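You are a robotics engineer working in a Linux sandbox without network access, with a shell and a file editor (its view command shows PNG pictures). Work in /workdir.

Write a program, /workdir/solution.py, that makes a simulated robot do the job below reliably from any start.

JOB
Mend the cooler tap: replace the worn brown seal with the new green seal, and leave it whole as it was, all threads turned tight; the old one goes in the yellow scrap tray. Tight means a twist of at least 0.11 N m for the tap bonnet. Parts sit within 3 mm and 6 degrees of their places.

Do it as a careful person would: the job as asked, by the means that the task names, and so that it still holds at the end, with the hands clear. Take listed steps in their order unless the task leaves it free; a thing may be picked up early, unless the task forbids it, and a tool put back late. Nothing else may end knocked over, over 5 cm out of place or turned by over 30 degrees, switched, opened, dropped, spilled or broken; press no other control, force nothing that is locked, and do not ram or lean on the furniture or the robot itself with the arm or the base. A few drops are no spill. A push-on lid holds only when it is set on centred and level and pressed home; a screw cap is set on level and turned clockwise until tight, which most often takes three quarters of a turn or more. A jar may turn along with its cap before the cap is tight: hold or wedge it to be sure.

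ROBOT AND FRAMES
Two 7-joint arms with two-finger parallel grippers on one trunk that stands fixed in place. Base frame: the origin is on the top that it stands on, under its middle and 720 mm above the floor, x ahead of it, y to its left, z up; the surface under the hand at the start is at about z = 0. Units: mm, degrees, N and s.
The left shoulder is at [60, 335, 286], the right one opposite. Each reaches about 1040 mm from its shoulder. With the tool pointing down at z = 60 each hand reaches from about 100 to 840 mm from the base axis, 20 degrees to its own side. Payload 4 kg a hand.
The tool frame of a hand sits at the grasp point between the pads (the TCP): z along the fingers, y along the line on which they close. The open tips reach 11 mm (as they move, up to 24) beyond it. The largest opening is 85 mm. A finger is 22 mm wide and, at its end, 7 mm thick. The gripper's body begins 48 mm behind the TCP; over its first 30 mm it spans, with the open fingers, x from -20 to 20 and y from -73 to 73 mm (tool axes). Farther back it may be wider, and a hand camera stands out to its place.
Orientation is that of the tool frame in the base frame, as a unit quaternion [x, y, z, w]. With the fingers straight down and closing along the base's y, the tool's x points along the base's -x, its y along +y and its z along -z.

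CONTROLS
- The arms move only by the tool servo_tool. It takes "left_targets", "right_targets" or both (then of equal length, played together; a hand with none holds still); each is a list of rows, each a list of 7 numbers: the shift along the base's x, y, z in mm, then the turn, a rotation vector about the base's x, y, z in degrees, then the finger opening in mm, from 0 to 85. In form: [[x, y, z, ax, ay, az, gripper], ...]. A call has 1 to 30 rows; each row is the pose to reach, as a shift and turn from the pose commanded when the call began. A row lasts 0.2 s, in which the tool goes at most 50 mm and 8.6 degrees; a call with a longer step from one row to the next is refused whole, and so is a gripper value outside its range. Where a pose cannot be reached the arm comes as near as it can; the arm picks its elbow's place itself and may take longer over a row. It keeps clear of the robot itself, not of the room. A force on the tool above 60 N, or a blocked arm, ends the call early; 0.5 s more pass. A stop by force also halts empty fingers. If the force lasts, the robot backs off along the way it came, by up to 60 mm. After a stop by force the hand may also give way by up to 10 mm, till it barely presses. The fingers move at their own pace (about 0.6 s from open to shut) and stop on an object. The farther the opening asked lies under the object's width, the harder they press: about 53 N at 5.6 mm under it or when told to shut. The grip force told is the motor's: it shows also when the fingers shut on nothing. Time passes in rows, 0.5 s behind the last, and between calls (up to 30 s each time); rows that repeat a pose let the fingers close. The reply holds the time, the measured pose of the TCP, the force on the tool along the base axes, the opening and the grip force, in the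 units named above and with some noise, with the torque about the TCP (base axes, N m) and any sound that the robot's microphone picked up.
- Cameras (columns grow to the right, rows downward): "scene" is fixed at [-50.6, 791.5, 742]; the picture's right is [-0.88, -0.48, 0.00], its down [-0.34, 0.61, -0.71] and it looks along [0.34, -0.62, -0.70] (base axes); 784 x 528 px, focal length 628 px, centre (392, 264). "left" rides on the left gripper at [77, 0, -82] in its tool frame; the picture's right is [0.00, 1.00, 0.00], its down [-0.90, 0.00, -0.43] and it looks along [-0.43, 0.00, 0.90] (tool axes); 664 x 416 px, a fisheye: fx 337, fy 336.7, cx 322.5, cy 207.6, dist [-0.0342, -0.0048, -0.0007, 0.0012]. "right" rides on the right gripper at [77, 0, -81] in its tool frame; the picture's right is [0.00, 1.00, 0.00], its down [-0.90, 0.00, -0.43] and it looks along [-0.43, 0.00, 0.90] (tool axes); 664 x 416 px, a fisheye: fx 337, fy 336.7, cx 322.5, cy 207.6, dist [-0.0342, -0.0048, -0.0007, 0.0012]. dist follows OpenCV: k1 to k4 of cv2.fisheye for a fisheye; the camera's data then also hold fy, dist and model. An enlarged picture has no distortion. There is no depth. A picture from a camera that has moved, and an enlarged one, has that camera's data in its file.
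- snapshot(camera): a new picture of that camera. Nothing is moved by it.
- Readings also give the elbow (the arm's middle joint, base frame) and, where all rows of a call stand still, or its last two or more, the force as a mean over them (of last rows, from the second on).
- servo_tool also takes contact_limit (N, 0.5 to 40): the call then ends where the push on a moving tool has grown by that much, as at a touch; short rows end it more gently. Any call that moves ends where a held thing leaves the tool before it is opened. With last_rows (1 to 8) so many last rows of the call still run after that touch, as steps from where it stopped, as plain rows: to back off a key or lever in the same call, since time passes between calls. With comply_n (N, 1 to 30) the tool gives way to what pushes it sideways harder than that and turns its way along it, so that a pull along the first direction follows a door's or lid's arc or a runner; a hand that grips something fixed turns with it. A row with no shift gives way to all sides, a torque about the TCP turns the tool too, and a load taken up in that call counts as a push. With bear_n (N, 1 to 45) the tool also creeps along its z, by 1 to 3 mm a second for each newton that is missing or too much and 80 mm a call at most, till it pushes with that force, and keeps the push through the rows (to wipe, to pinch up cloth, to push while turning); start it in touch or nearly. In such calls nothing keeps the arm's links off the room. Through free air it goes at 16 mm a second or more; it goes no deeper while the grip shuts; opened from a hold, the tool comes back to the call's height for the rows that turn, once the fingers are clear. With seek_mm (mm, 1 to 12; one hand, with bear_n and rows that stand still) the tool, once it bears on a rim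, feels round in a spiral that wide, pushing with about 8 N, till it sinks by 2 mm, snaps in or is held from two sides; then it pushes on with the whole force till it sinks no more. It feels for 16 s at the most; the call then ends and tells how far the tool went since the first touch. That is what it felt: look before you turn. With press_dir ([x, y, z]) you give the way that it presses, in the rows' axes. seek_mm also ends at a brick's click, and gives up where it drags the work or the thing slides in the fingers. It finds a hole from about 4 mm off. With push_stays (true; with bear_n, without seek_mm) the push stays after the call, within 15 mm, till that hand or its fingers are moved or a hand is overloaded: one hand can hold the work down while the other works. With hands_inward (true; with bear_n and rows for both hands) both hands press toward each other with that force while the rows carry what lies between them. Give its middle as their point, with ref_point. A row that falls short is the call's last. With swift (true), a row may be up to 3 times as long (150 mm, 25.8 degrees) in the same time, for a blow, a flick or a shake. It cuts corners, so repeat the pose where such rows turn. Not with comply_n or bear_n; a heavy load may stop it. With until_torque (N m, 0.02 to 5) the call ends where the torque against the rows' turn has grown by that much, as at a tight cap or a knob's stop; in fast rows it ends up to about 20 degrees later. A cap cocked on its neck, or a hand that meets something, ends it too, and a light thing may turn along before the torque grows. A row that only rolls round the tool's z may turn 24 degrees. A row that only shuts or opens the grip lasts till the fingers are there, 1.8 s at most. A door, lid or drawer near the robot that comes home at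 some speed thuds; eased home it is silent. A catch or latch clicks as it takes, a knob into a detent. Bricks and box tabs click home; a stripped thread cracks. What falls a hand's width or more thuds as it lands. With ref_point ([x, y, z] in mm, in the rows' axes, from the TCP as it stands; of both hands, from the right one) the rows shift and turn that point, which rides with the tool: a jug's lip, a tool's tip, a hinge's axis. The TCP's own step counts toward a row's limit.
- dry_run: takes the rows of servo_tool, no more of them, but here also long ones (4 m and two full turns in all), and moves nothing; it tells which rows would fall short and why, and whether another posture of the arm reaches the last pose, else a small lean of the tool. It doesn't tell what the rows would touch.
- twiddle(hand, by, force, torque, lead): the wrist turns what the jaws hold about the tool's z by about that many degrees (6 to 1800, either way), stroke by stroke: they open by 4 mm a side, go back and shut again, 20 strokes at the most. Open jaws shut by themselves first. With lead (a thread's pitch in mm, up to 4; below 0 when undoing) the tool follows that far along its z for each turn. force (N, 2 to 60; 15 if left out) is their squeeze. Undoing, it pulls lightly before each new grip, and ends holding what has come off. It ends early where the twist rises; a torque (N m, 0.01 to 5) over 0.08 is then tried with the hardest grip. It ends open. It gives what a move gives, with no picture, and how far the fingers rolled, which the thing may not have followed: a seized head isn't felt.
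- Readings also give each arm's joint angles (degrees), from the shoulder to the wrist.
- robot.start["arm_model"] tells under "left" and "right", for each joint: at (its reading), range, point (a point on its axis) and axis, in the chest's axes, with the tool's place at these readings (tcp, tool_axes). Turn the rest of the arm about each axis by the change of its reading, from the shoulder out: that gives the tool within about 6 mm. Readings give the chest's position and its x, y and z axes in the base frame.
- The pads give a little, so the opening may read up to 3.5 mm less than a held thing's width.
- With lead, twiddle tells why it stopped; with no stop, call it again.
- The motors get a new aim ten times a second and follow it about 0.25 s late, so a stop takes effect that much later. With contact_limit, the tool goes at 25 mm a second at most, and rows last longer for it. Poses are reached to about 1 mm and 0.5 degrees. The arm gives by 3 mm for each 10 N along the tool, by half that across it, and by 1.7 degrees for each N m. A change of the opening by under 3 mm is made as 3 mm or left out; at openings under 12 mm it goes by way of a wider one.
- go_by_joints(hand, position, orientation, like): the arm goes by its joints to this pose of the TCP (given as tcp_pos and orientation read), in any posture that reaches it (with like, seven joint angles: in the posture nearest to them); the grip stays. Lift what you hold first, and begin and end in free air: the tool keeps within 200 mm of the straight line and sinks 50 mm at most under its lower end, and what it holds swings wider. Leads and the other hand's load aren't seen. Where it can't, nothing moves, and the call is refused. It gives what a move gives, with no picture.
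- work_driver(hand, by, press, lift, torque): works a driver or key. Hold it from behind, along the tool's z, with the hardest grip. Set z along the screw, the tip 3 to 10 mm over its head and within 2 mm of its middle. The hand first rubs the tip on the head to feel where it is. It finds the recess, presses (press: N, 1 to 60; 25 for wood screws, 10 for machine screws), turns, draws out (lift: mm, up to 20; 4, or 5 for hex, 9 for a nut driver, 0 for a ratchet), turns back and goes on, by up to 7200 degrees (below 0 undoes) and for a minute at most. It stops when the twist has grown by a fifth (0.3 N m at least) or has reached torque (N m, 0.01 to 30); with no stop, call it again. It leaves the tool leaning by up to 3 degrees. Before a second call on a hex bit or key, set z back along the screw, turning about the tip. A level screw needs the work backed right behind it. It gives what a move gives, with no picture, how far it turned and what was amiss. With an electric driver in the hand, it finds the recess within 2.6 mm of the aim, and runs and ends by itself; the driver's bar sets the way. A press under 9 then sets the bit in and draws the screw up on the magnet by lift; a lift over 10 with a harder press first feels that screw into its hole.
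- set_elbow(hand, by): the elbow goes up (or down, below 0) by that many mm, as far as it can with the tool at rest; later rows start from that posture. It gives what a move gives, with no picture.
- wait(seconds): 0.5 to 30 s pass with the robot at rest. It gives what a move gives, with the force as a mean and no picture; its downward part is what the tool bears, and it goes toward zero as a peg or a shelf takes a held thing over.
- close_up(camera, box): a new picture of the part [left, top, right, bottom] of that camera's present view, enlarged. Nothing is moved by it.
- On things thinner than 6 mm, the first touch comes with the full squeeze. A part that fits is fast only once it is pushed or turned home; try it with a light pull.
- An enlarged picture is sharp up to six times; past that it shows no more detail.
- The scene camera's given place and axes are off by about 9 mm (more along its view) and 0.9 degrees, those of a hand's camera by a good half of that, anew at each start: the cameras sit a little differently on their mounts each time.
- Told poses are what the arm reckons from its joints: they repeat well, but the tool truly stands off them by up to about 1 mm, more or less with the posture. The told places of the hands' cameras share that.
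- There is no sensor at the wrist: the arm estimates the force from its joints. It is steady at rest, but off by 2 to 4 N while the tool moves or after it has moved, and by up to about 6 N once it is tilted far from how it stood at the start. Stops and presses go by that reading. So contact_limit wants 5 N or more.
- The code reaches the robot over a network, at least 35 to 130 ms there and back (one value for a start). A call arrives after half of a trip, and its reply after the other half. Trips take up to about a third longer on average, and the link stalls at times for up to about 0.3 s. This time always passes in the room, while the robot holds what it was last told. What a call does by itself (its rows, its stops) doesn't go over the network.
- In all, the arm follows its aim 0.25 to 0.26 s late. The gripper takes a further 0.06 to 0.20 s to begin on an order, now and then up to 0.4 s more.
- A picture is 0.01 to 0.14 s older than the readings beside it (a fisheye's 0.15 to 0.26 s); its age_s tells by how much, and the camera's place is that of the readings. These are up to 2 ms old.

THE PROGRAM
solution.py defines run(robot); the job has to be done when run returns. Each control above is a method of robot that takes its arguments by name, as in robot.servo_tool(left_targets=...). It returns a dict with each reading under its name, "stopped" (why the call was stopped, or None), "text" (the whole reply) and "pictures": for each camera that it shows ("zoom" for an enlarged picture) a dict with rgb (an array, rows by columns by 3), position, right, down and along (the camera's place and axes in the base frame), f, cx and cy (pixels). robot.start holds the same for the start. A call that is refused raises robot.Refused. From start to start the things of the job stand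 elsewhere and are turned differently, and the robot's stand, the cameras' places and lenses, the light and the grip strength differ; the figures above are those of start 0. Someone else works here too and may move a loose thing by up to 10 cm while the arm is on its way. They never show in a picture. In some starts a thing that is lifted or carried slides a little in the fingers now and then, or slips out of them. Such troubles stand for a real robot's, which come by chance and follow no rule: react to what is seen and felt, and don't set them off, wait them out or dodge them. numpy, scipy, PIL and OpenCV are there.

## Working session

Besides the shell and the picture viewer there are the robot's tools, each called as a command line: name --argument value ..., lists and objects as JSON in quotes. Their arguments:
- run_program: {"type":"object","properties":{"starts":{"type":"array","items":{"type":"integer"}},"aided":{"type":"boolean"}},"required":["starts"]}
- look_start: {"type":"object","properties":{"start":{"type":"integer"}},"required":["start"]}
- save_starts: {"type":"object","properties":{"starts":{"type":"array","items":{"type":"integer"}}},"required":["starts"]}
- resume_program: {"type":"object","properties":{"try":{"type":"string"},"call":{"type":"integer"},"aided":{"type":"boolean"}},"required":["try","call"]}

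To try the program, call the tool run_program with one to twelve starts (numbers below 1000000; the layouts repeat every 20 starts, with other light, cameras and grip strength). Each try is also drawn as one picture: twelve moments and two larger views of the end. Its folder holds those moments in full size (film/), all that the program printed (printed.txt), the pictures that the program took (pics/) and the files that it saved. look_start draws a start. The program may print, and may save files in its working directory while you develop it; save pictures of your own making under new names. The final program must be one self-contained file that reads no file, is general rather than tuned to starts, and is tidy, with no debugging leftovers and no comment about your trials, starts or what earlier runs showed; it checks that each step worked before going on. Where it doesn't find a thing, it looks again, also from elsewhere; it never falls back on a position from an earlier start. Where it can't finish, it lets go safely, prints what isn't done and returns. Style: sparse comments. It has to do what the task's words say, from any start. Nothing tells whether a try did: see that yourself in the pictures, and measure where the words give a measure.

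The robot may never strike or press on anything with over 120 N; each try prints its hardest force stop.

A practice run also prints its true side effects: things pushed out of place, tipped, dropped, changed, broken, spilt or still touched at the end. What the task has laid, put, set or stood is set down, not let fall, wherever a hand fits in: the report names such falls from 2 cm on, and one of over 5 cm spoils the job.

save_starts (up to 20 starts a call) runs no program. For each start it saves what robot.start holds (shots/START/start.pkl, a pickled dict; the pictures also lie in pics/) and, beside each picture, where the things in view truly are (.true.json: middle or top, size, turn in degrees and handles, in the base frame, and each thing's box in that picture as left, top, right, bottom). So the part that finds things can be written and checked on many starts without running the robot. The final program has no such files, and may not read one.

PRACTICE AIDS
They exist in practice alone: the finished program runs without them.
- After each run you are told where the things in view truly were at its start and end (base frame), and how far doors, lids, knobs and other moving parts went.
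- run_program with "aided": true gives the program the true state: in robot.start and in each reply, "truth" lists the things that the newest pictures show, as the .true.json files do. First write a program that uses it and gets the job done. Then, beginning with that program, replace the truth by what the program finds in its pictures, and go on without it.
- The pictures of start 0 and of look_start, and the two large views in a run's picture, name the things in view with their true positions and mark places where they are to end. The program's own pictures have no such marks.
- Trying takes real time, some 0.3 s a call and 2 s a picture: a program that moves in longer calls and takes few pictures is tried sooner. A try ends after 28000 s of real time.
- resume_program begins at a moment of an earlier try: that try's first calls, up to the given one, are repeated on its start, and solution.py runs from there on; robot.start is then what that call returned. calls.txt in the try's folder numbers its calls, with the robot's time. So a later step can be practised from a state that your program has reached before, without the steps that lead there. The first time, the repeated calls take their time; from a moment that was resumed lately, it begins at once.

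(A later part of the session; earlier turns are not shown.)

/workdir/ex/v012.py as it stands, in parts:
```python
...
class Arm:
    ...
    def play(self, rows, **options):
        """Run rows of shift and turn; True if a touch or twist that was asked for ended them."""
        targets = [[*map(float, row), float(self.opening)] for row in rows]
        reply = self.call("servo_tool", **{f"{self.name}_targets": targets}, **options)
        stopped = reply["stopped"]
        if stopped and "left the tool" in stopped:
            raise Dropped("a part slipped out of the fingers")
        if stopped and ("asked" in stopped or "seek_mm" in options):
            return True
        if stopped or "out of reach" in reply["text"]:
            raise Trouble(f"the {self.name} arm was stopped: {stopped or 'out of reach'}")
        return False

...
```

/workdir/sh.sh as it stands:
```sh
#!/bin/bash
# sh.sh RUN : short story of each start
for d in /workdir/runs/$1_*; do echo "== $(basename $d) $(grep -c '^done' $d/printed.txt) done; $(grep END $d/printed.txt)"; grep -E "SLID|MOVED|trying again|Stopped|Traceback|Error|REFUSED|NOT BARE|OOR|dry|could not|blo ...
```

run_program --starts '[2,13,1,5]' --aided true

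```text
start 2: the program ran to its end; ended at 739 s after 520 calls; force stops 0; side effects: none; picture: runs/012_start2/film.png
truly, at the start (base frame, mm): new green seal middle [444.0, -33.0, 31.0], turned -104.0 degrees; tap bonnet middle [350.0, -62.0, 69.0], turned 0.0 degrees; blue tap paddle middle [350.0, -83.0, 97.0], turned 0.0 degrees; yellow scrap tray inside top [570.0, -42.0, 4.0], turned 0.0 degrees; cooler tap leaflet middle [401.0, 229.0, 133.0], turned 16.0 degrees; yellow scrap tray middle [570.0, -42.0, 13.0], turned 0.0 degrees
truly, at the end (base frame, mm): new green seal middle [350.0, -63.0, 71.0], turned -104.0 degrees; tap bonnet middle [350.0, -62.0, 69.0], turned 105.0 degrees; blue tap paddle middle [349.0, -83.0, 97.0], turned -2.0 degrees; worn brown seal middle [571.0, -43.0, 35.0], turned -14.0 degrees; yellow scrap tray inside top [570.0, -42.0, 4.0], turned 0.0 degrees

start 13: the program ran to its end; ended at 514 s after 361 calls; force stops 0; side effects: none; picture: runs/012_start13/film.png
truly, at the start (base frame, mm): new green seal middle [234.0, -54.0, 31.0], turned 153.0 degrees; tap bonnet middle [350.0, -62.0, 69.0], turned 0.0 degrees; blue tap paddle middle [350.0, -83.0, 97.0], turned 0.0 degrees; yellow scrap tray inside top [570.0, -42.0, 4.0], turned 0.0 degrees; cooler tap leaflet middle [467.0, 236.0, 133.0], turned -18.0 degrees; yellow scrap tray middle [570.0, -42.0, 13.0], turned 0.0 degrees
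truly, at the end (base frame, mm): new green seal middle [350.0, -62.0, 71.0], turned 141.0 degrees; tap bonnet middle [350.0, -62.0, 69.0], turned 90.0 degrees; blue tap paddle middle [350.0, -83.0, 97.0], turned -1.0 degrees; worn brown seal middle [571.0, -43.0, 35.0], turned -15.0 degrees; yellow scrap tray inside top [570.0, -42.0, 4.0], turned 0.0 degrees

start 1: the program ran to its end; ended at 614 s after 422 calls; force stops 0; side effects: none; picture: runs/012_start1/film.png
truly, at the start (base frame, mm): new green seal middle [199.0, 183.0, 31.0], turned 133.0 degrees; tap bonnet middle [188.0, 0.0, 69.0], turned -90.0 degrees; blue tap paddle middle [167.0, 0.0, 97.0], turned -90.0 degrees; yellow scrap tray inside top [208.0, -220.0, 4.0], turned -90.0 degrees; cooler tap leaflet middle [532.0, -87.0, 133.0], turned -89.0 degrees; yellow scrap tray middle [208.0, -220.0, 13.0], turned -90.0 degrees; thing middle [379.0, -521.0, 43.0], turned 180.0 degrees
truly, at the end (base frame, mm): new green seal middle [188.0, 0.0, 71.0], turned 132.0 degrees; tap bonnet middle [188.0, 0.0, 69.0], turned 6.0 degrees; blue tap paddle middle [167.0, 0.0, 97.0], turned -91.0 degrees; worn brown seal middle [207.0, -220.0, 35.0], turned -135.0 degrees; yellow scrap tray inside top [208.0, -220.0, 4.0], turned -90.0 degrees; cooler tap leaflet middle [532.0, -87.0, 133.0], turned -89.0 degrees

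start 5: the program ran to its end; ended at 1381 s after 826 calls; force stops 0; side effects: none; picture: runs/012_start5/film.png
truly, at the start (base frame, mm): new green seal middle [206.0, 414.0, 31.0], turned 152.0 degrees; tap bonnet middle [288.0, 300.0, 69.0], turned -90.0 degrees; blue tap paddle middle [267.0, 300.0, 97.0], turned -90.0 degrees; yellow scrap tray inside top [308.0, 80.0, 4.0], turned -90.0 degrees; cooler tap leaflet middle [526.0, 396.0, 133.0], turned -72.0 degrees; yellow scrap tray middle [308.0, 80.0, 13.0], turned -90.0 degrees; thing middle [479.0, -221.0, 43.0], turned 180.0 degrees
truly, at the end (base frame, mm): new green seal middle [288.0, 300.0, 71.0], turned 121.0 degrees; tap bonnet middle [288.0, 300.0, 69.0], turned -91.0 degrees; blue tap paddle middle [267.0, 300.0, 97.0], turned -91.0 degrees; worn brown seal middle [309.0, 80.0, 35.0], turned -104.0 degrees; yellow scrap tray inside top [308.0, 80.0, 4.0], turned -90.0 degrees; yellow scrap tray middle [308.0, 80.0, 13.0], turned -90.0 degrees
```

```bash
cd /workdir; ./sh.sh 012
```

```text
== 012_start1 9 done; [  614 #422] END real 860
[  261 #174] SLID worn brown seal [ 4.2 -0.8 22.8  0. ] [ 4.1 -0.5 22.5 15. ] at [207.5, -221.3, 189.5]
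[  266 #178] SLID worn brown seal [ 4.1 -0.5 22.5 15. ] [ 3.6 -0.7 23.3  0. ] at [224.2, -201.7, 154.5]
== 012_start13 9 done; [  514 #361] END real 747
[  279 #199] MOVED tap spring [461.0, -181.0, 12.0] [401.0, -229.0, 12.0] tilt 0 yaw -46.0
the fingers missed the spring; trying again
== 012_start2 9 done; [  739 #520] END real 1046
== 012_start5 9 done; [ 1380 #826] END real 1851
[  324 #219] MOVED tap spring [201.0, -39.0, 12.0] [165.0, -117.0, 12.0] tilt 0 yaw -104.0
the fingers missed the spring; trying again
the bonnet is not in its seat; trying again
the bonnet is not in its seat; trying again
the bonnet is not in its seat; trying again
[ 1368 #817] SLID blue tap paddle [-22.4  -0.5  16.1   1. ] [-22.4  -0.4  13.7   0. ] at [289.3, 299.7, 110.9]
```

```bash
cd /workdir; cp solution.py ex/v012.py; grep -A70 "done: put the spring in" runs/012_start5/printed.txt | cut -c1-200 | sed 's/servo_tool//; s/stopped in//' | head -75
```

```text
done: put the spring in
[  403 #291] fit recognise BONNET p [459.5  19.3   0. ] yaw 1.8 up 1.0 score 0.55 err [-0.5 -0.7  0.1] -27.0 0 cpu 0.7 log 21
[  406 #295] fit recognise BONNET p [459.8  19.5   0. ] yaw -0.0 up 1.0 score 0.49 err [-0.2 -0.5  0.1] -27.0 0 cpu 0.7 log 22
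[  418 #302] pick ['bonnet', '', ''] -> True [459.6  19.3 129.5] 4 0
[  431 #309]  {'contact_limit': 7} right [288.1, 299.7, 91.6] F [0.9, -1.4, -0.2] Tz 0.09 w 38.1 [ 66  62 -13  45  12  74   0]  row 22 (right hand): TOUCH  
[  431 #309] insert ['bonnet', ''] -> [287.6 299.7  91.8] [288.1 299.7  91.6] 5 0
[  432 #310] strokes [] -> (-120.0, 120.0) [288.1 299.7  91.6] 5 0
[  500 #335]  {'until_torque': 0.3} right [287.9, 300.0, 85.1] F [-0.9, -0.2, 2.3] Tz -0.27 w 38.4 [ 56  68 -47  45  44  79 -14]  row 13 (right hand): the torque grew by the amount
[  507 #341]  {'until_torque': 0.3} right [287.5, 299.1, 85.4] F [0.8, -0.5, 2.0] Tz 0.03 w 38.4 [ 57  68 -46  44  43  80 -17]  row 6 (right hand): the torque grew by the amount as
[  510 #343] twist [''] -> 0.25 [287.5 299.   85.3] 1 0
[  512 #347] fit on_axis BONNET p [287.9 298.9  48.8] yaw -179.6 up 1.0 score 0.42 err [-0.1 -1.1 -3.1] 1.0 0 cpu 0.3 log 23
the bonnet is not in its seat; trying again
[  521 #354] strokes [] -> (-120.0, 120.0) [287.8 298.6 150.2] 5 0
[  610 #392]  {'contact_limit': 7} right [460.6, 19.9, 31.3] F [1.4, -0.8, 0.3] Tz 0.06 w 37.5 [36 49 -9 88 10 44 86]  row 10 (right hand): TOUCH  
[  613 #394] set_down [''] -> True [460.7  20.3 131.4] 94 0
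[  617 #400] fit recognise BONNET p [460.7  19.6   0. ] yaw 3.6 up 1.0 score 0.56 err [-0.3 -0.4  0.1] -60.0 0 cpu 0.6 log 24
[  620 #404] fit recognise BONNET p [461.1  20.1   0. ] yaw -4.0 up 1.0 score 0.49 err [0.1 0.1 0.1] -60.0 0 cpu 0.6 log 25
[  631 #411] pick ['bonnet', '', ''] -> True [461.5  20.4 130.2] 79 0
[  648 #420]  {'contact_limit': 7} right [289.2, 298.9, 93.6] F [0.1, 0.1, -0.3] Tz -0.05 w 38.8 [71 61  4 46 -4 74  7]  row 23 (right hand): TOUCH  
[  648 #420] insert ['bonnet', ''] -> [288.6 298.8  91.1] [289.2 298.9  93.6] 5 0
[  649 #421] strokes [] -> (-120.0, 120.0) [289.2 298.9  93.5] 5 0
[  661 #426]  {'until_torque': 0.3} right [288.1, 299.9, 89.8] F [-0.3, -1.2, 1.3] Tz -0.11 w 38.4 [ 60  64 -31  45  28  76 -23]  row 15 (right hand): the torque grew by the amount
[  673 #433] twist [''] -> 0.0 [288.2 298.5  90. ] -35 0
[  730 #452]  {'until_torque': 0.3} right [285.4, 300.6, 83.3] F [-1.6, 2.9, 1.0] Tz -0.25 w 37.5 [  62   64  -27   45   25   75 -104]  row 23 (right hand): the torque grew by the 
[  740 #458]  {'until_torque': 0.3} right [288.4, 299.7, 82.6] F [0.7, 0.6, 0.0] Tz -0.08 w 38.1 [  62   64  -26   45   24   75 -107]  row 9 (right hand): the torque grew by the am
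[  742 #460] twist [''] -> 0.010000000000000009 [288.4 299.7  82.6] -96 0
[  750 #464]  {'until_torque': 0.3} right [286.6, 299.6, 83.3] F [-2.3, -0.4, 1.6] Tz -0.1 w 38.1 [ 54  71 -59  45  55  83  96]  row 2 (right hand): the torque grew by the amount a
[  759 #470]  {'until_torque': 0.3} right [288.1, 299.8, 83.3] F [0.6, -0.6, 0.5] Tz 0.19 w 37.5 [ 54  71 -57  45  54  83  90]  row 9 (right hand): the torque grew by the amount as
[  762 #472] twist [''] -> 0.03 [288.1 299.8  83.3] 111 0
[  766 #476]  {'until_torque': 0.3} right [288.1, 299.7, 83.5] F [-0.8, 0.6, 2.1] Tz -0.12 w 38.1 [ 54  71 -57  45  53  82  96]  row 2 (right hand): the torque grew by the amount a
[  775 #482]  {'until_torque': 0.3} right [287.4, 299.8, 83.7] F [-0.4, 0.8, 0.2] Tz 0.09 w 38.1 [ 55  71 -56  44  52  82  90]  row 11 (right hand): the torque grew by the amount a
[  777 #484] twist [''] -> 0.06999999999999999 [287.4 299.8  83.6] 110 0
[  782 #488]  {'until_torque': 0.3} right [284.8, 299.9, 83.9] F [-2.4, 1.1, 0.2] Tz -0.31 w 38.4 [ 55  70 -54  44  51  82  90]  row 3 (right hand): the torque grew by the amount a
[  790 #494]  {'until_torque': 0.3} right [287.7, 299.7, 84.1] F [-1.2, 0.0, 0.1] Tz 0.03 w 38.4 [ 55  70 -54  45  50  81  85]  row 8 (right hand): the torque grew by the amount as
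[  793 #496] twist [''] -> 0.02 [287.7 299.8  84. ] 105 0
[  798 #500]  {'until_torque': 0.3} right [285.9, 299.9, 83.7] F [-0.8, 1.7, 0.7] Tz -0.17 w 38.4 [ 54  72 -59  45  55  83  89]  row 3 (right hand): the torque grew by the amount a
[  805 #506]  {'until_torque': 0.3} right [288.3, 299.7, 83.8] F [1.2, 1.0, -0.5] Tz -0.09 w 38.4 [ 54  71 -59  45  55  83  88]  row 3 (right hand): the torque grew by the amount a
[  807 #508] twist [''] -> 0.05000000000000002 [288.3 299.8  83.8] 109 0
[  812 #512]  {'until_torque': 0.3} right [285.4, 299.9, 84.1] F [-2.5, -1.7, -1.3] Tz -0.18 w 38.4 [ 54  71 -58  44  54  83  92]  row 3 (right hand): the torque grew by the amount
[  820 #518]  {'until_torque': 0.3} right [287.9, 299.6, 84.3] F [0.8, 0.3, 0.8] Tz 0.08 w 38.4 [ 54  70 -57  46  53  81  85]  row 9 (right hand): the torque grew by the amount ask
[  822 #520] twist [''] -> 0.18 [287.8 299.6  84.2] 107 0
[  825 #524] fit on_axis BONNET p [288.  299.9  50.7] yaw -179.6 up 1.0 score 0.44 err [-0.  -0.1 -1.2] -103.0 0 cpu 0.2 log 26
the bonnet is not in its seat; trying again
[  836 #531] strokes [] -> (-120.0, 120.0) [288.3 298.6 150.3] 5 0
[  916 #565]  {'contact_limit': 7} right [459.3, 19.1, 27.7] F [-1.3, -0.2, 1.7] Tz 0.0 w 38.4 [ 36  49 -10  88  11  44  86]  row 9 (right hand): TOUCH  
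[  919 #567] set_down [''] -> True [458.8  19.4 127.7] 94 0
[  923 #573] fit recognise BONNET p [460.1  18.6   0. ] yaw 2.0 up 1.0 score 0.55 err [ 0.1 -0.4  0.1] -36.0 0 cpu 0.6 log 27
[  926 #577] fit recognise BONNET p [459.6  18.6   0. ] yaw 2.8 up 1.0 score 0.5 err [-0.4 -0.4  0.1] -36.0 0 cpu 0.6 log 28
[  938 #584] pick ['bonnet', '', ''] -> True [459.6  18.4 129.9] 94 0
[  955 #592]  {'contact_limit': 7} right [288.0, 300.0, 91.3] F [0.4, 0.2, -1.0] Tz 0.07 w 38.4 [71 61  3 45 -3 74  6]  row 24 (right hand): TOUCH  
[  955 #592] insert ['bonnet', ''] -> [288.1 299.2  91.6] [288.  300.   91.3] 5 0
[  956 #593] strokes [] -> (-120.0, 120.0) [288.  300.   91.1] 5 0
[  967 #598]  {'until_torque': 0.3} right [287.6, 299.6, 90.8] F [-1.7, 1.3, 0.2] Tz -0.02 w 37.5 [ 62  63 -23  45  21  75 -52]  row 18 (right hand): the torque grew by the amount 
[  980 #605] twist [''] -> 0.0 [288.1 299.7  91.1] -67 0
[ 1018 #619]  {'until_torque': 0.3} right [288.2, 300.5, 87.7] F [-0.4, 0.8, 0.8] Tz 0.1 w 38.4 [ 58  67 -41  44  38  78 -20]  row 14 (right hand): the torque grew by the amount as
[ 1030 #626] twist [''] -> 0.0 [288.6 298.8  87.7] -28 0
[ 1052 #635]  {'until_torque': 0.3} right [286.5, 300.5, 86.4] F [-0.6, 1.7, -0.6] Tz -0.05 w 38.1 [ 55  70 -56  44  52  82  70]  row 5 (right hand): the torque grew by the amount 
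[ 1060 #641]  {'until_torque': 0.3} right [287.9, 299.8, 86.6] F [-1.1, 1.2, 1.6] Tz -0.03 w 38.1 [ 55  70 -55  45  52  82  66]  row 7 (right hand): the torque grew by the amount a
[ 1062 #643] twist [''] -> 0.21000000000000002 [287.9 299.8  86.4] 87 0
[ 1065 #647] fit on_axis BONNET p [288.3 299.9  49.8] yaw -179.6 up 1.0 score 0.43 err [ 0.3 -0.1 -2.1] -96.0 0 cpu 0.2 log 29
the bonnet is not in its seat; trying again
[ 1072 #651] strokes [] -> (-120.0, 120.0) [288.2 299.  149.8] 5 0
[ 1150 #685]  {'contact_limit': 7} right [459.1, 19.2, 29.0] F [-0.7, -0.7, 0.4] Tz 0.02 w 37.5 [36 49 -9 88 10 44 86]  row 10 (right hand): TOUCH  
[ 1153 #687] set_down [''] -> True [459.2  20.  129.2] 94 0
[ 1157 #693] fit recognise BONNET p [459.8  18.6   0. ] yaw -3.6 up 1.0 score 0.54 err [-0.2 -0.4  0.1] -30.0 0 cpu 0.7 log 30
[ 1160 #697] fit recognise BONNET p [459.5  19.1   0. ] yaw 6.6 up 1.0 score 0.49 err [-0.5  0.1  0.1] -30.0 0 cpu 0.7 log 31
[ 1172 #704] pick ['bonnet', '', ''] -> True [459.6  19.3 130.3] 94 0
[ 1191 #714]  {'contact_limit': 7} right [288.0, 300.3, 91.4] F [-0.5, 0.4, 0.9] Tz 0.05 w 37.5 [71 61  3 45 -3 74  6]  row 24 (right hand): TOUCH  
[ 1191 #714] insert ['bonnet', ''] -> [287.9 299.2  91.9] [288.  300.3  91.4] 5 0
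[ 1192 #715] strokes [] -> (-120.0, 120.0) [288.  300.2  91.2] 5 0
[ 1259 #740]  {'until_torque': 0.3} right [287.8, 299.2, 85.7] F [-2.6, -1.0, 0.9] Tz -0.08 w 38.8 [ 57  67 -44  45  40  78 -15]  row 14 (right hand): the torque grew by the amount
```

```bash
cd /workdir && ls && wc -l src/*.py
```

```text
build.py
core.py
ed.py
ex
m0.png
m1.png
mont.py
pics
runs
sh.sh
shots
solution.py
src
start0
summ.py
   58 src/10_base.py
  151 src/20_shapes.py
  168 src/30_view.py
   95 src/40_fit.py
  204 src/50_arm.py
  164 src/60_room.py
  708 src/70_job.py
   68 src/dev.py
 1616 total
```

```bash
cd /workdir && cat src/10_base.py src/20_shapes.py src/30_view.py
```

```text
"""Mend the cooler tap: strip it, swap the worn seal for the new one and build it up again."""
import functools
import itertools

import cv2
import numpy as np
from scipy.optimize import least_squares
from scipy.spatial.transform import Rotation

UP = np.array([0.0, 0.0, 1.0])


class Trouble(Exception):
    """A step did not work and may be tried again."""


class Dropped(Trouble):
    """The held part left the fingers."""


class GiveUp(Exception):
    """The job cannot be finished."""


def wrap(angle):
    return (angle + 180) % 360 - 180


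def turn(vector):
    return Rotation.from_rotvec(vector, degrees=True).as_matrix()


def heading(vector):
    return np.degrees(np.arctan2(vector[1], vector[0]))


def direction(angle):
    return np.array([np.cos(np.radians(angle)), np.sin(np.radians(angle)), 0.0])


def length(vector):
    return np.linalg.norm(vector, axis=-1)


def unit(vector):
    return vector / (length(vector)[..., None] + 1e-9)


def at_height(point, z):
    return np.array([point[0], point[1], z], float)


def apart(a, b):
    return length(np.asarray(a)[..., :2] - np.asarray(b)[..., :2])


def grid(*axes):
    return np.stack(np.meshgrid(*axes, indexing="ij"), -1).astype(float)
# ---------------------------------------------------------------- shapes

BOX_EDGES = [(np.roll([1.0, 0, 0], k), np.roll([0.0, a, b], k)) for k in range(3) for a in (-1, 1) for b in (-1, 1)]


class Shape:
    """Drums (radius, z0, z1) on the z axis, boxes (low, high) and the rings (radius, z) that show as edges."""

    def __init__(self, drums=(), boxes=(), rings=None, rounding=0.0):
        self.drums, self.rounding = list(drums), rounding
        self.boxes = [np.array(box, float) for box in boxes]
        self.rings = [(r, z) for r, *ends in self.drums for z in ends] if rings is None else list(rings)
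        corners = [box[pick, (0, 1, 2)] for box in self.boxes for pick in itertools.product((0, 1), repeat=3)]
        self.hull = np.array(corners + [r * direction(a) + z * UP for r, z in self.rings for a in range(0, 360, 30)])

    def distance(self, points):
        radial = np.hypot(points[..., 0], points[..., 1])
        gaps = [np.stack([radial - r, np.abs(points[..., 2] - (z0 + z1) / 2) - (z1 - z0) / 2], -1)
                for r, z0, z1 in self.drums]
        gaps += [np.abs(points - (low + high) / 2) - (high - low) / 2 for low, high in self.boxes]
        return np.min([length(np.maximum(g, 0)) + np.minimum(g.max(-1), 0) for g in gaps], 0)

    def crosses(self, points, eye, shrink=0.25):
        """Which sight lines from the points to the eye pass through the shape."""
        ray = eye - points
        ray = np.where(np.abs(ray) < 1e-6, 1e-6, ray)
        hit = np.zeros(points.shape[:-1], bool)
        inset = shrink + 0.3 * self.rounding
        for low, high in self.boxes:
            a, b = (low + inset - points) / ray, (high - inset - points) / ray
            hit |= np.maximum(np.minimum(a, b).max(-1), 0) < np.minimum(np.maximum(a, b).min(-1), 1)
        square = (ray[..., :2] ** 2).sum(-1)
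        middle = -(points[..., :2] * ray[..., :2]).sum(-1) / square
        for r, z0, z1 in self.drums:
            half = middle ** 2 - ((points[..., :2] ** 2).sum(-1) - (r - shrink) ** 2) / square
            half = np.sqrt(np.maximum(half, 0))
            a, b = (z0 + shrink - points[..., 2]) / ray[..., 2], (z1 - shrink - points[..., 2]) / ray[..., 2]
            enter = np.maximum(np.maximum(np.minimum(a, b), middle - half), 0)
            hit |= enter < np.minimum(np.minimum(np.maximum(a, b), middle + half), 1)
        return hit

    def edges(self, eye, spacing):
        """Points and tangents of the edges that the eye can see."""
        points, tangents, lines = [], [], []
        for r, z in self.rings:
            angle = np.linspace(0, 2 * np.pi, max(8, int(2 * np.pi * r / spacing)), endpoint=False)
            points.append(np.stack([r * np.cos(angle), r * np.sin(angle), np.full_like(angle, z)], -1))
            tangents.append(np.stack([-np.sin(angle), np.cos(angle), 0 * angle], -1))
        for r, z0, z1 in self.drums:
            if length(eye[:2]) > r:
                for side in (-1, 1):
                    limb = r * direction(heading(eye) + side * np.degrees(np.arccos(r / length(eye[:2]))))
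                    lines.append((limb + z0 * UP, limb + z1 * UP))
        for low, high in self.boxes:
            half = (high - low) / 2 - self.rounding
            for along, outward in BOX_EDGES:
                middle = (low + high) / 2 + outward * half
                if self.rounding:
                    facing = (outward * (eye - middle))[outward != 0]
                    if facing[0] * facing[1] > 0:
                        continue
                    normal = unit(np.cross(along, eye - middle))
                    middle = middle + self.rounding * normal * np.sign(normal @ outward)
                lines.append((middle - along * half, middle + along * half))
        for a, b in lines:
            count = max(1, int(length(b - a) / spacing))
            points.append(a + np.outer((np.arange(count) + 0.5) / count, b - a))
            tangents.append(np.tile(unit(b - a), (count, 1)))
        points, tangents = np.vstack(points), np.vstack(tangents)
        seen = ~self.crosses(points, eye)
        return points[seen], tangents[seen]


class Body:
    """A shape at a place; the margin is the room that the hand leaves round it."""

    def __init__(self, shape, p, R=np.eye(3), margin=3.0):
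        self.shape, self.p, self.R, self.margin = shape, np.array(p, float), R, margin

    def local(self, points):
        return (points - self.p) @ self.R

    def world(self, points):
        return np.asarray(points, float) @ self.R.T + self.p

    def distance(self, points):
        return self.shape.distance(self.local(points)) - self.margin

    @property
    def bottom(self):
        return self.world(self.shape.hull)[:, 2].min()

    @property
    def top(self):
        return self.world(self.shape.hull)[:, 2].max()

    @property
    def upright(self):
        return self.R[2, 2] > 0.97

    def hides(self, points, eye, shrink=0.25):
        return self.shape.crosses(self.local(points), self.local(eye), shrink)


SEAL = Shape(drums=[(10.5, 0, 18), (3.6, 18, 58.5), (2.2, 58.5, 61)])
SPRING = Shape(drums=[(7.5, 0, 24)], rings=[(r, z) for r in (5.25, 7.5) for z in (0, 24)])
STEM = Shape(drums=[(3.6, 25, 58.5), (2.2, 58.5, 61)], rings=[(2.2, 61)])
BONNET = Shape(drums=[(19.5, 0, 27), (18.8, 27, 34)], rings=[(16, 0), (19.4, 0.8), (18.6, 33), (4.2, 34.3)])
PADDLE = Shape(drums=[(10, 0.2, 19.1)], rounding=1.8,
               boxes=[[(4, -7.8, 4), (21.6, 7.8, 17.5)], [(20.7, -14.6, 0), (51.5, 14.6, 11)]])
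TRAY = Shape(boxes=[[(-60, -45, 0), (60, 45, 4)], [(-60, -45, 0), (-56, 45, 25)], [(56, -45, 0), (60, 45, 25)],
                    [(-60, -45, 0), (60, -41, 25)], [(-60, 41, 0), (60, 45, 25)]])
STAND = Shape(drums=[(15.5, 10, 64)],
              boxes=[[(-70, -60, 0), (50, 60, 4)], [(-54, -30, 0), (-47, 30, 64)], [(-50, -8, 26), (0, 8, 43)]])
HEAD = Shape(drums=[(19.5, 52.3, 79.3), (18.8, 79.3, 86.3), (10, 87.2, 106.1)], rounding=1.8,
             rings=[(19.4, 53.1), (18.6, 85.3), (10, 87.2), (10, 106.1)], boxes=[box + 87 * UP for box in PADDLE.boxes])
RIM = Shape(drums=[(15.5, 56, 64)], rings=[(11.25, 64), (15.5, 64)])
SHEET = Shape(boxes=[[(-30, -210, 0), (0, 210, 297)]])
SHEET_PROP = Shape(boxes=[[(-195, -210, 0), (-130, 210, 265)], [(-130, -210, 0), (-70, 210, 135)]])
SHEET_LEAN = 26.5
WALL = Shape(boxes=[[(-600, -2000, 0), (0, 2000, 2000)]])
COLUMN = Shape(drums=[(52, 0, 250), (72, 210, 350)])
UPRIGHT_ARM = Shape(drums=[(85, 250, 800)])
MAST = Shape(drums=[(50, 0, 110)], boxes=[[(-130, -35, 60), (55, 35, 150)], [(-200, -45, 150), (25, 45, 900)]])


def finger_tip(width):
    """How far the pads reach beyond the tool point at this opening."""
    return np.interp(width, [0, 20, 40, 60, 85], [23.5, 23.5, 22, 18.5, 11])


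def hand_shape(width):
    """What the hand hides from its own camera."""
    tip, half = finger_tip(width), width / 2
    boxes = [[(-20, -73, -78), (20, 73, -45)]]
    for side in (-1, 1):
        for x, near, far, end in ((11, 0, 7.5, tip), (10, 5, 15, tip - 4), (15, 5, 24, tip - 22), (20, -4, 36, tip - 38)):
            boxes.append(np.sort([(-x, side * (half + near), -50), (x, side * (half + far), end)], 0))
    return Shape(boxes=boxes)


def hand_balls(width):
    """Balls (x, y, z, radius) in the tool's axes that cover the hand, its camera and the wrist."""
    tip, half = finger_tip(width), width / 2
    balls = [(0, 0, -z, 46) for z in range(95, 320, 40)] + [(80, 0, -93, 32), (50, 0, -110, 25)]
    for side in (-1, 1):
        balls += [(45, side * 20, -165, 32), (0, side * (48 + width / 9), -68, 19), (0, side * (half + 17), tip - 50, 15)]
        for x in (-1, 1):
            balls += [(7.5 * x, side * (half + 3.5), tip - 3.5, 3.5), (5 * x, side * (half + 7), tip - 14, 6.5),
                      (3 * x, side * (half + 9), tip - 30, 10), (10 * x, side * (half + 6), tip - 50, 10)]
    return np.array(balls, float)
# ---------------------------------------------------------------- pictures

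HUES = {"blue": (200, 245, 0.4), "green": (105, 170, 0.35), "yellow": (34, 60, 0.65), "brown": (12, 50, 0.36)}


class View:
    """One picture with its camera; the mount is a correction (shift, turn) of the told place."""

    def __init__(self, picture, mount=np.zeros(6), grey=None, hand=None):
        self.rgb = picture["rgb"].astype(np.float32) + 3
        self.told_p = np.array(picture["position"], float)
        axes = np.array([picture["right"], picture["down"], picture["along"]], float)
        self.told_R = Rotation.from_matrix(axes.T).as_matrix()
        self.focal = np.array([picture["f"], picture.get("fy", picture["f"])], float)
        self.centre = np.array([picture["cx"], picture["cy"]], float) - 0.5
        self.dist = picture["dist"] if picture.get("model") == "fisheye" else None
        self.size = np.array(self.rgb.shape[1::-1])
        self.hand = hand
        self.fields = {}
        self.mount(mount)
        self.grey = self.table_colour() if grey is None else grey

    def mount(self, mount):
        self.p = self.told_p + self.told_R @ mount[:3]
        self.R = self.told_R @ turn(mount[3:])

    def stretch(self, angle):
        return 1 + angle ** 2 * np.polyval(self.dist[::-1], angle ** 2)

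    def project(self, points):
        v = (points - self.p) @ self.R
        if self.dist is None:
            return v[..., :2] / np.maximum(v[..., 2:], 1e-3) * self.focal + self.centre
        radial = np.hypot(v[..., 0], v[..., 1]) + 1e-9
        angle = np.minimum(np.arctan2(radial, v[..., 2]), 1.5)
        return v[..., :2] * (angle * self.stretch(angle) / radial)[..., None] * self.focal + self.centre

    def hit(self, pixels, z=0.0):
        """Where the pixels' rays meet the level z."""
        m = (pixels - self.centre) / self.focal
        if self.dist is not None:
            angle = radial = length(m) + 1e-9
            for _ in range(6):
                angle = radial / self.stretch(angle)
            m = m * (np.tan(angle) / radial)[..., None]
        ray = np.concatenate([m, np.ones_like(m[..., :1])], -1) @ self.R.T
        return self.p + ray * ((z - self.p[2]) / np.minimum(ray[..., 2], -1e-3))[..., None]

    def shows(self, points):
        pixels = self.project(points)
        inside = ((pixels > 1) & (pixels < self.size - 2)).all(-1)
        return inside if self.hand is None else inside & ~self.hand.hides(points, self.p, -1.0)

    def sample(self, image, points):
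        """The image's values at points laid out in rows and columns; 0 outside it."""
        pixels = np.clip(self.project(points), -9, 9999).astype(np.float32)
        return cv2.remap(image.astype(np.float32, copy=False), pixels, None, cv2.INTER_LINEAR)

    def table_colour(self):
        """The commonest dark grey on the level of the table."""
        points = grid(np.arange(0, 700, 6), np.arange(-600, 600, 6), [0])[:, :, 0]
        colours = self.sample(cv2.blur(self.rgb, (3, 3)), points)[self.shows(points)]
        colours = colours[(colours.min(1) > 0.6 * colours.max(1)) & (colours.min(1) > 20)]
        if len(colours) < 50:
            return np.full(3, 100, np.float32)
        level = np.log(colours.mean(1))
        steps = np.arange(3.5, 5.1, 0.05)
        peak = steps[np.argmax([(np.abs(level - step) < 0.15).sum() for step in steps])]
        return np.median(colours[np.argsort(np.abs(level - peak))[:len(level) // 4]], 0)

    def hsv(self):
        return cv2.split(cv2.cvtColor(cv2.GaussianBlur(self.rgb, (0, 0), 0.8) / self.grey, cv2.COLOR_RGB2HSV))

    def mask(self, colour):
        hue, saturation, value = self.hsv
        if colour == "white":
            return (saturation < 0.3) & (value > 1.45)
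        if colour == "steel":
            return ~self.mask("table")
        if colour == "table":
            level = cv2.GaussianBlur(np.log(value), (0, 0), 0.8)
            slope = np.hypot(*np.gradient(level))
            return (saturation < 0.12) & (value > 0.55) & (value < 1.5) & (slope < 0.03)
        low, high, least = HUES[colour]
        return (hue > low) & (hue < high) & (saturation > least) & (value > 0.3)

    def blobs(self, colour, z, smallest, largest):
        """Middles of the patches of a colour whose area on the level z suits."""
        mask = cv2.morphologyEx(self.mask(colour).astype(np.uint8), cv2.MORPH_CLOSE, np.ones((3, 3)))
        found = []
        for contour in cv2.findContours(mask, cv2.RETR_LIST, cv2.CHAIN_APPROX_NONE)[0]:
            moments = cv2.moments(self.hit(contour[:, 0].astype(float), z)[:, :2].astype(np.float32))
            if len(contour) > 8 and smallest < moments["m00"] < largest:
                found.append(np.array([moments["m10"] / moments["m00"], moments["m01"] / moments["m00"], z]))
        return found

    def table_round(self, point, inner, outer):
        """The share of a ring round the point that shows bare table."""
        ring = np.array([[at_height(point, 0) + r * direction(a) for a in range(0, 360, 10)]
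                         for r in np.linspace(inner, outer, 4)])
        seen = self.shows(ring)
        return self.sample(self.mask("table"), ring)[seen].sum() / max(seen.sum(), 40)

    def edge_field(self, pixels):
        """Edge strength and doubled edge direction at a scale of so many pixels."""
        sigma = 2 ** (round(2 * np.log2(max(0.45 * pixels, 0.7))) / 2)
        if sigma not in self.fields:
            image = cv2.GaussianBlur(np.log(self.rgb + 8), (0, 0), sigma) * (2.5 * sigma)
            image = image - 0.6 * image.mean(2, keepdims=True)
            dx, dy = cv2.Sobel(image, -1, 1, 0) / 8, cv2.Sobel(image, -1, 0, 1) / 8
            xx, yy, xy = (dx * dx).sum(2), (dy * dy).sum(2), (dx * dy).sum(2)
            strength = np.sqrt(xx + yy) + 1e-6
            field = np.dstack([xx - yy, 2 * xy]) / (strength * (strength + 0.08))[..., None]
            self.fields[sigma] = cv2.GaussianBlur(field, (0, 0), 0.8 * sigma)
        return self.fields[sigma]


def spot_colour(views, colour, z, areas, ring):
    """Places of coloured things that stand on the bare table, the likeliest first."""
    found = [(view.table_round(point, *ring), point) for view in views for point in view.blobs(colour, z, *areas)]
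    places = []
    for share, point in sorted(found, key=lambda item: -item[0]):
        if share > 0.25 and length(point) < 1200 and all(apart(point, other) > 45 for other in places):
            places.append(point)
    return places


def find_leaflet(views, tap):
    """The standing leaflet, from its printed face and its edges against the table."""
    slope = np.array([-np.sin(np.radians(SHEET_LEAN)), 0, np.cos(np.radians(SHEET_LEAN))])
    side = np.array([0, 1.0, 0])
    along, rise = np.linspace(-200, 200, 14), np.linspace(10, 230, 7)
    face = np.array([y * side + h * slope for y in along[::2] for h in rise[1::2]])
    inside = np.array([y * side + 5 * slope for y in along] + [s * 205 * side + h * slope for s in (-1, 1) for h in rise])
    outward = np.array([[1.0, 0, 0]] * len(along) + [s * side for s in (-1, 1) for _ in rise])
    images = []
    for view in views:
        white = view.mask("white").astype(np.uint8)
        paper = cv2.morphologyEx(white, cv2.MORPH_CLOSE, np.ones((11, 11)))
        ink = np.minimum(cv2.blur((paper - white).astype(np.float32), (41, 41)) * 15, 1)
        images.append((view, paper.astype(np.float32), ink, view.mask("table").astype(np.float32)))

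    def score(places, gap):
        R = turn(places[:, 2:] * UP)
        feet = places * [1, 1, 0]

        def put(points):
            return np.einsum("nij,kj->nki", R, points) + feet[:, None]

        total = 0
        for view, paper, ink, table in images:
            edge = view.sample(paper, put(inside - outward * gap / 2)) * view.sample(table, put(inside + outward * (gap + 12)))
            total = total + edge.mean(1) * (0.2 + view.sample(ink, put(face)).mean(1))
        return total

    offsets = grid(np.arange(60, 400, 15), np.arange(-240, 241, 20), np.arange(0, 360, 5)).reshape(-1, 3)
    feet = tap - np.einsum("nij,nj->ni", turn(offsets[:, 2:] * UP), offsets * [1, 1, 0])
    places = np.c_[feet[:, :2], offsets[:, 2]]
    best = places[np.argmax(np.concatenate([score(part, 14) for part in np.array_split(places, 4)]))]
    for step in (6, 2):
        places = best + grid(*[np.arange(-4, 5)] * 3).reshape(-1, 3) * [step, step, step / 4]
        scores = score(places, step)
        best = places[scores >= 0.98 * scores.max()].mean(0)
    if scores.max() < 0.15:
        return []
    foot, R = at_height(best, 0), turn(best[2] * UP)
    return [Body(SHEET, foot, R @ turn([0, -SHEET_LEAN, 0]), 16.0), Body(SHEET_PROP, foot, R, 16.0)]
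```

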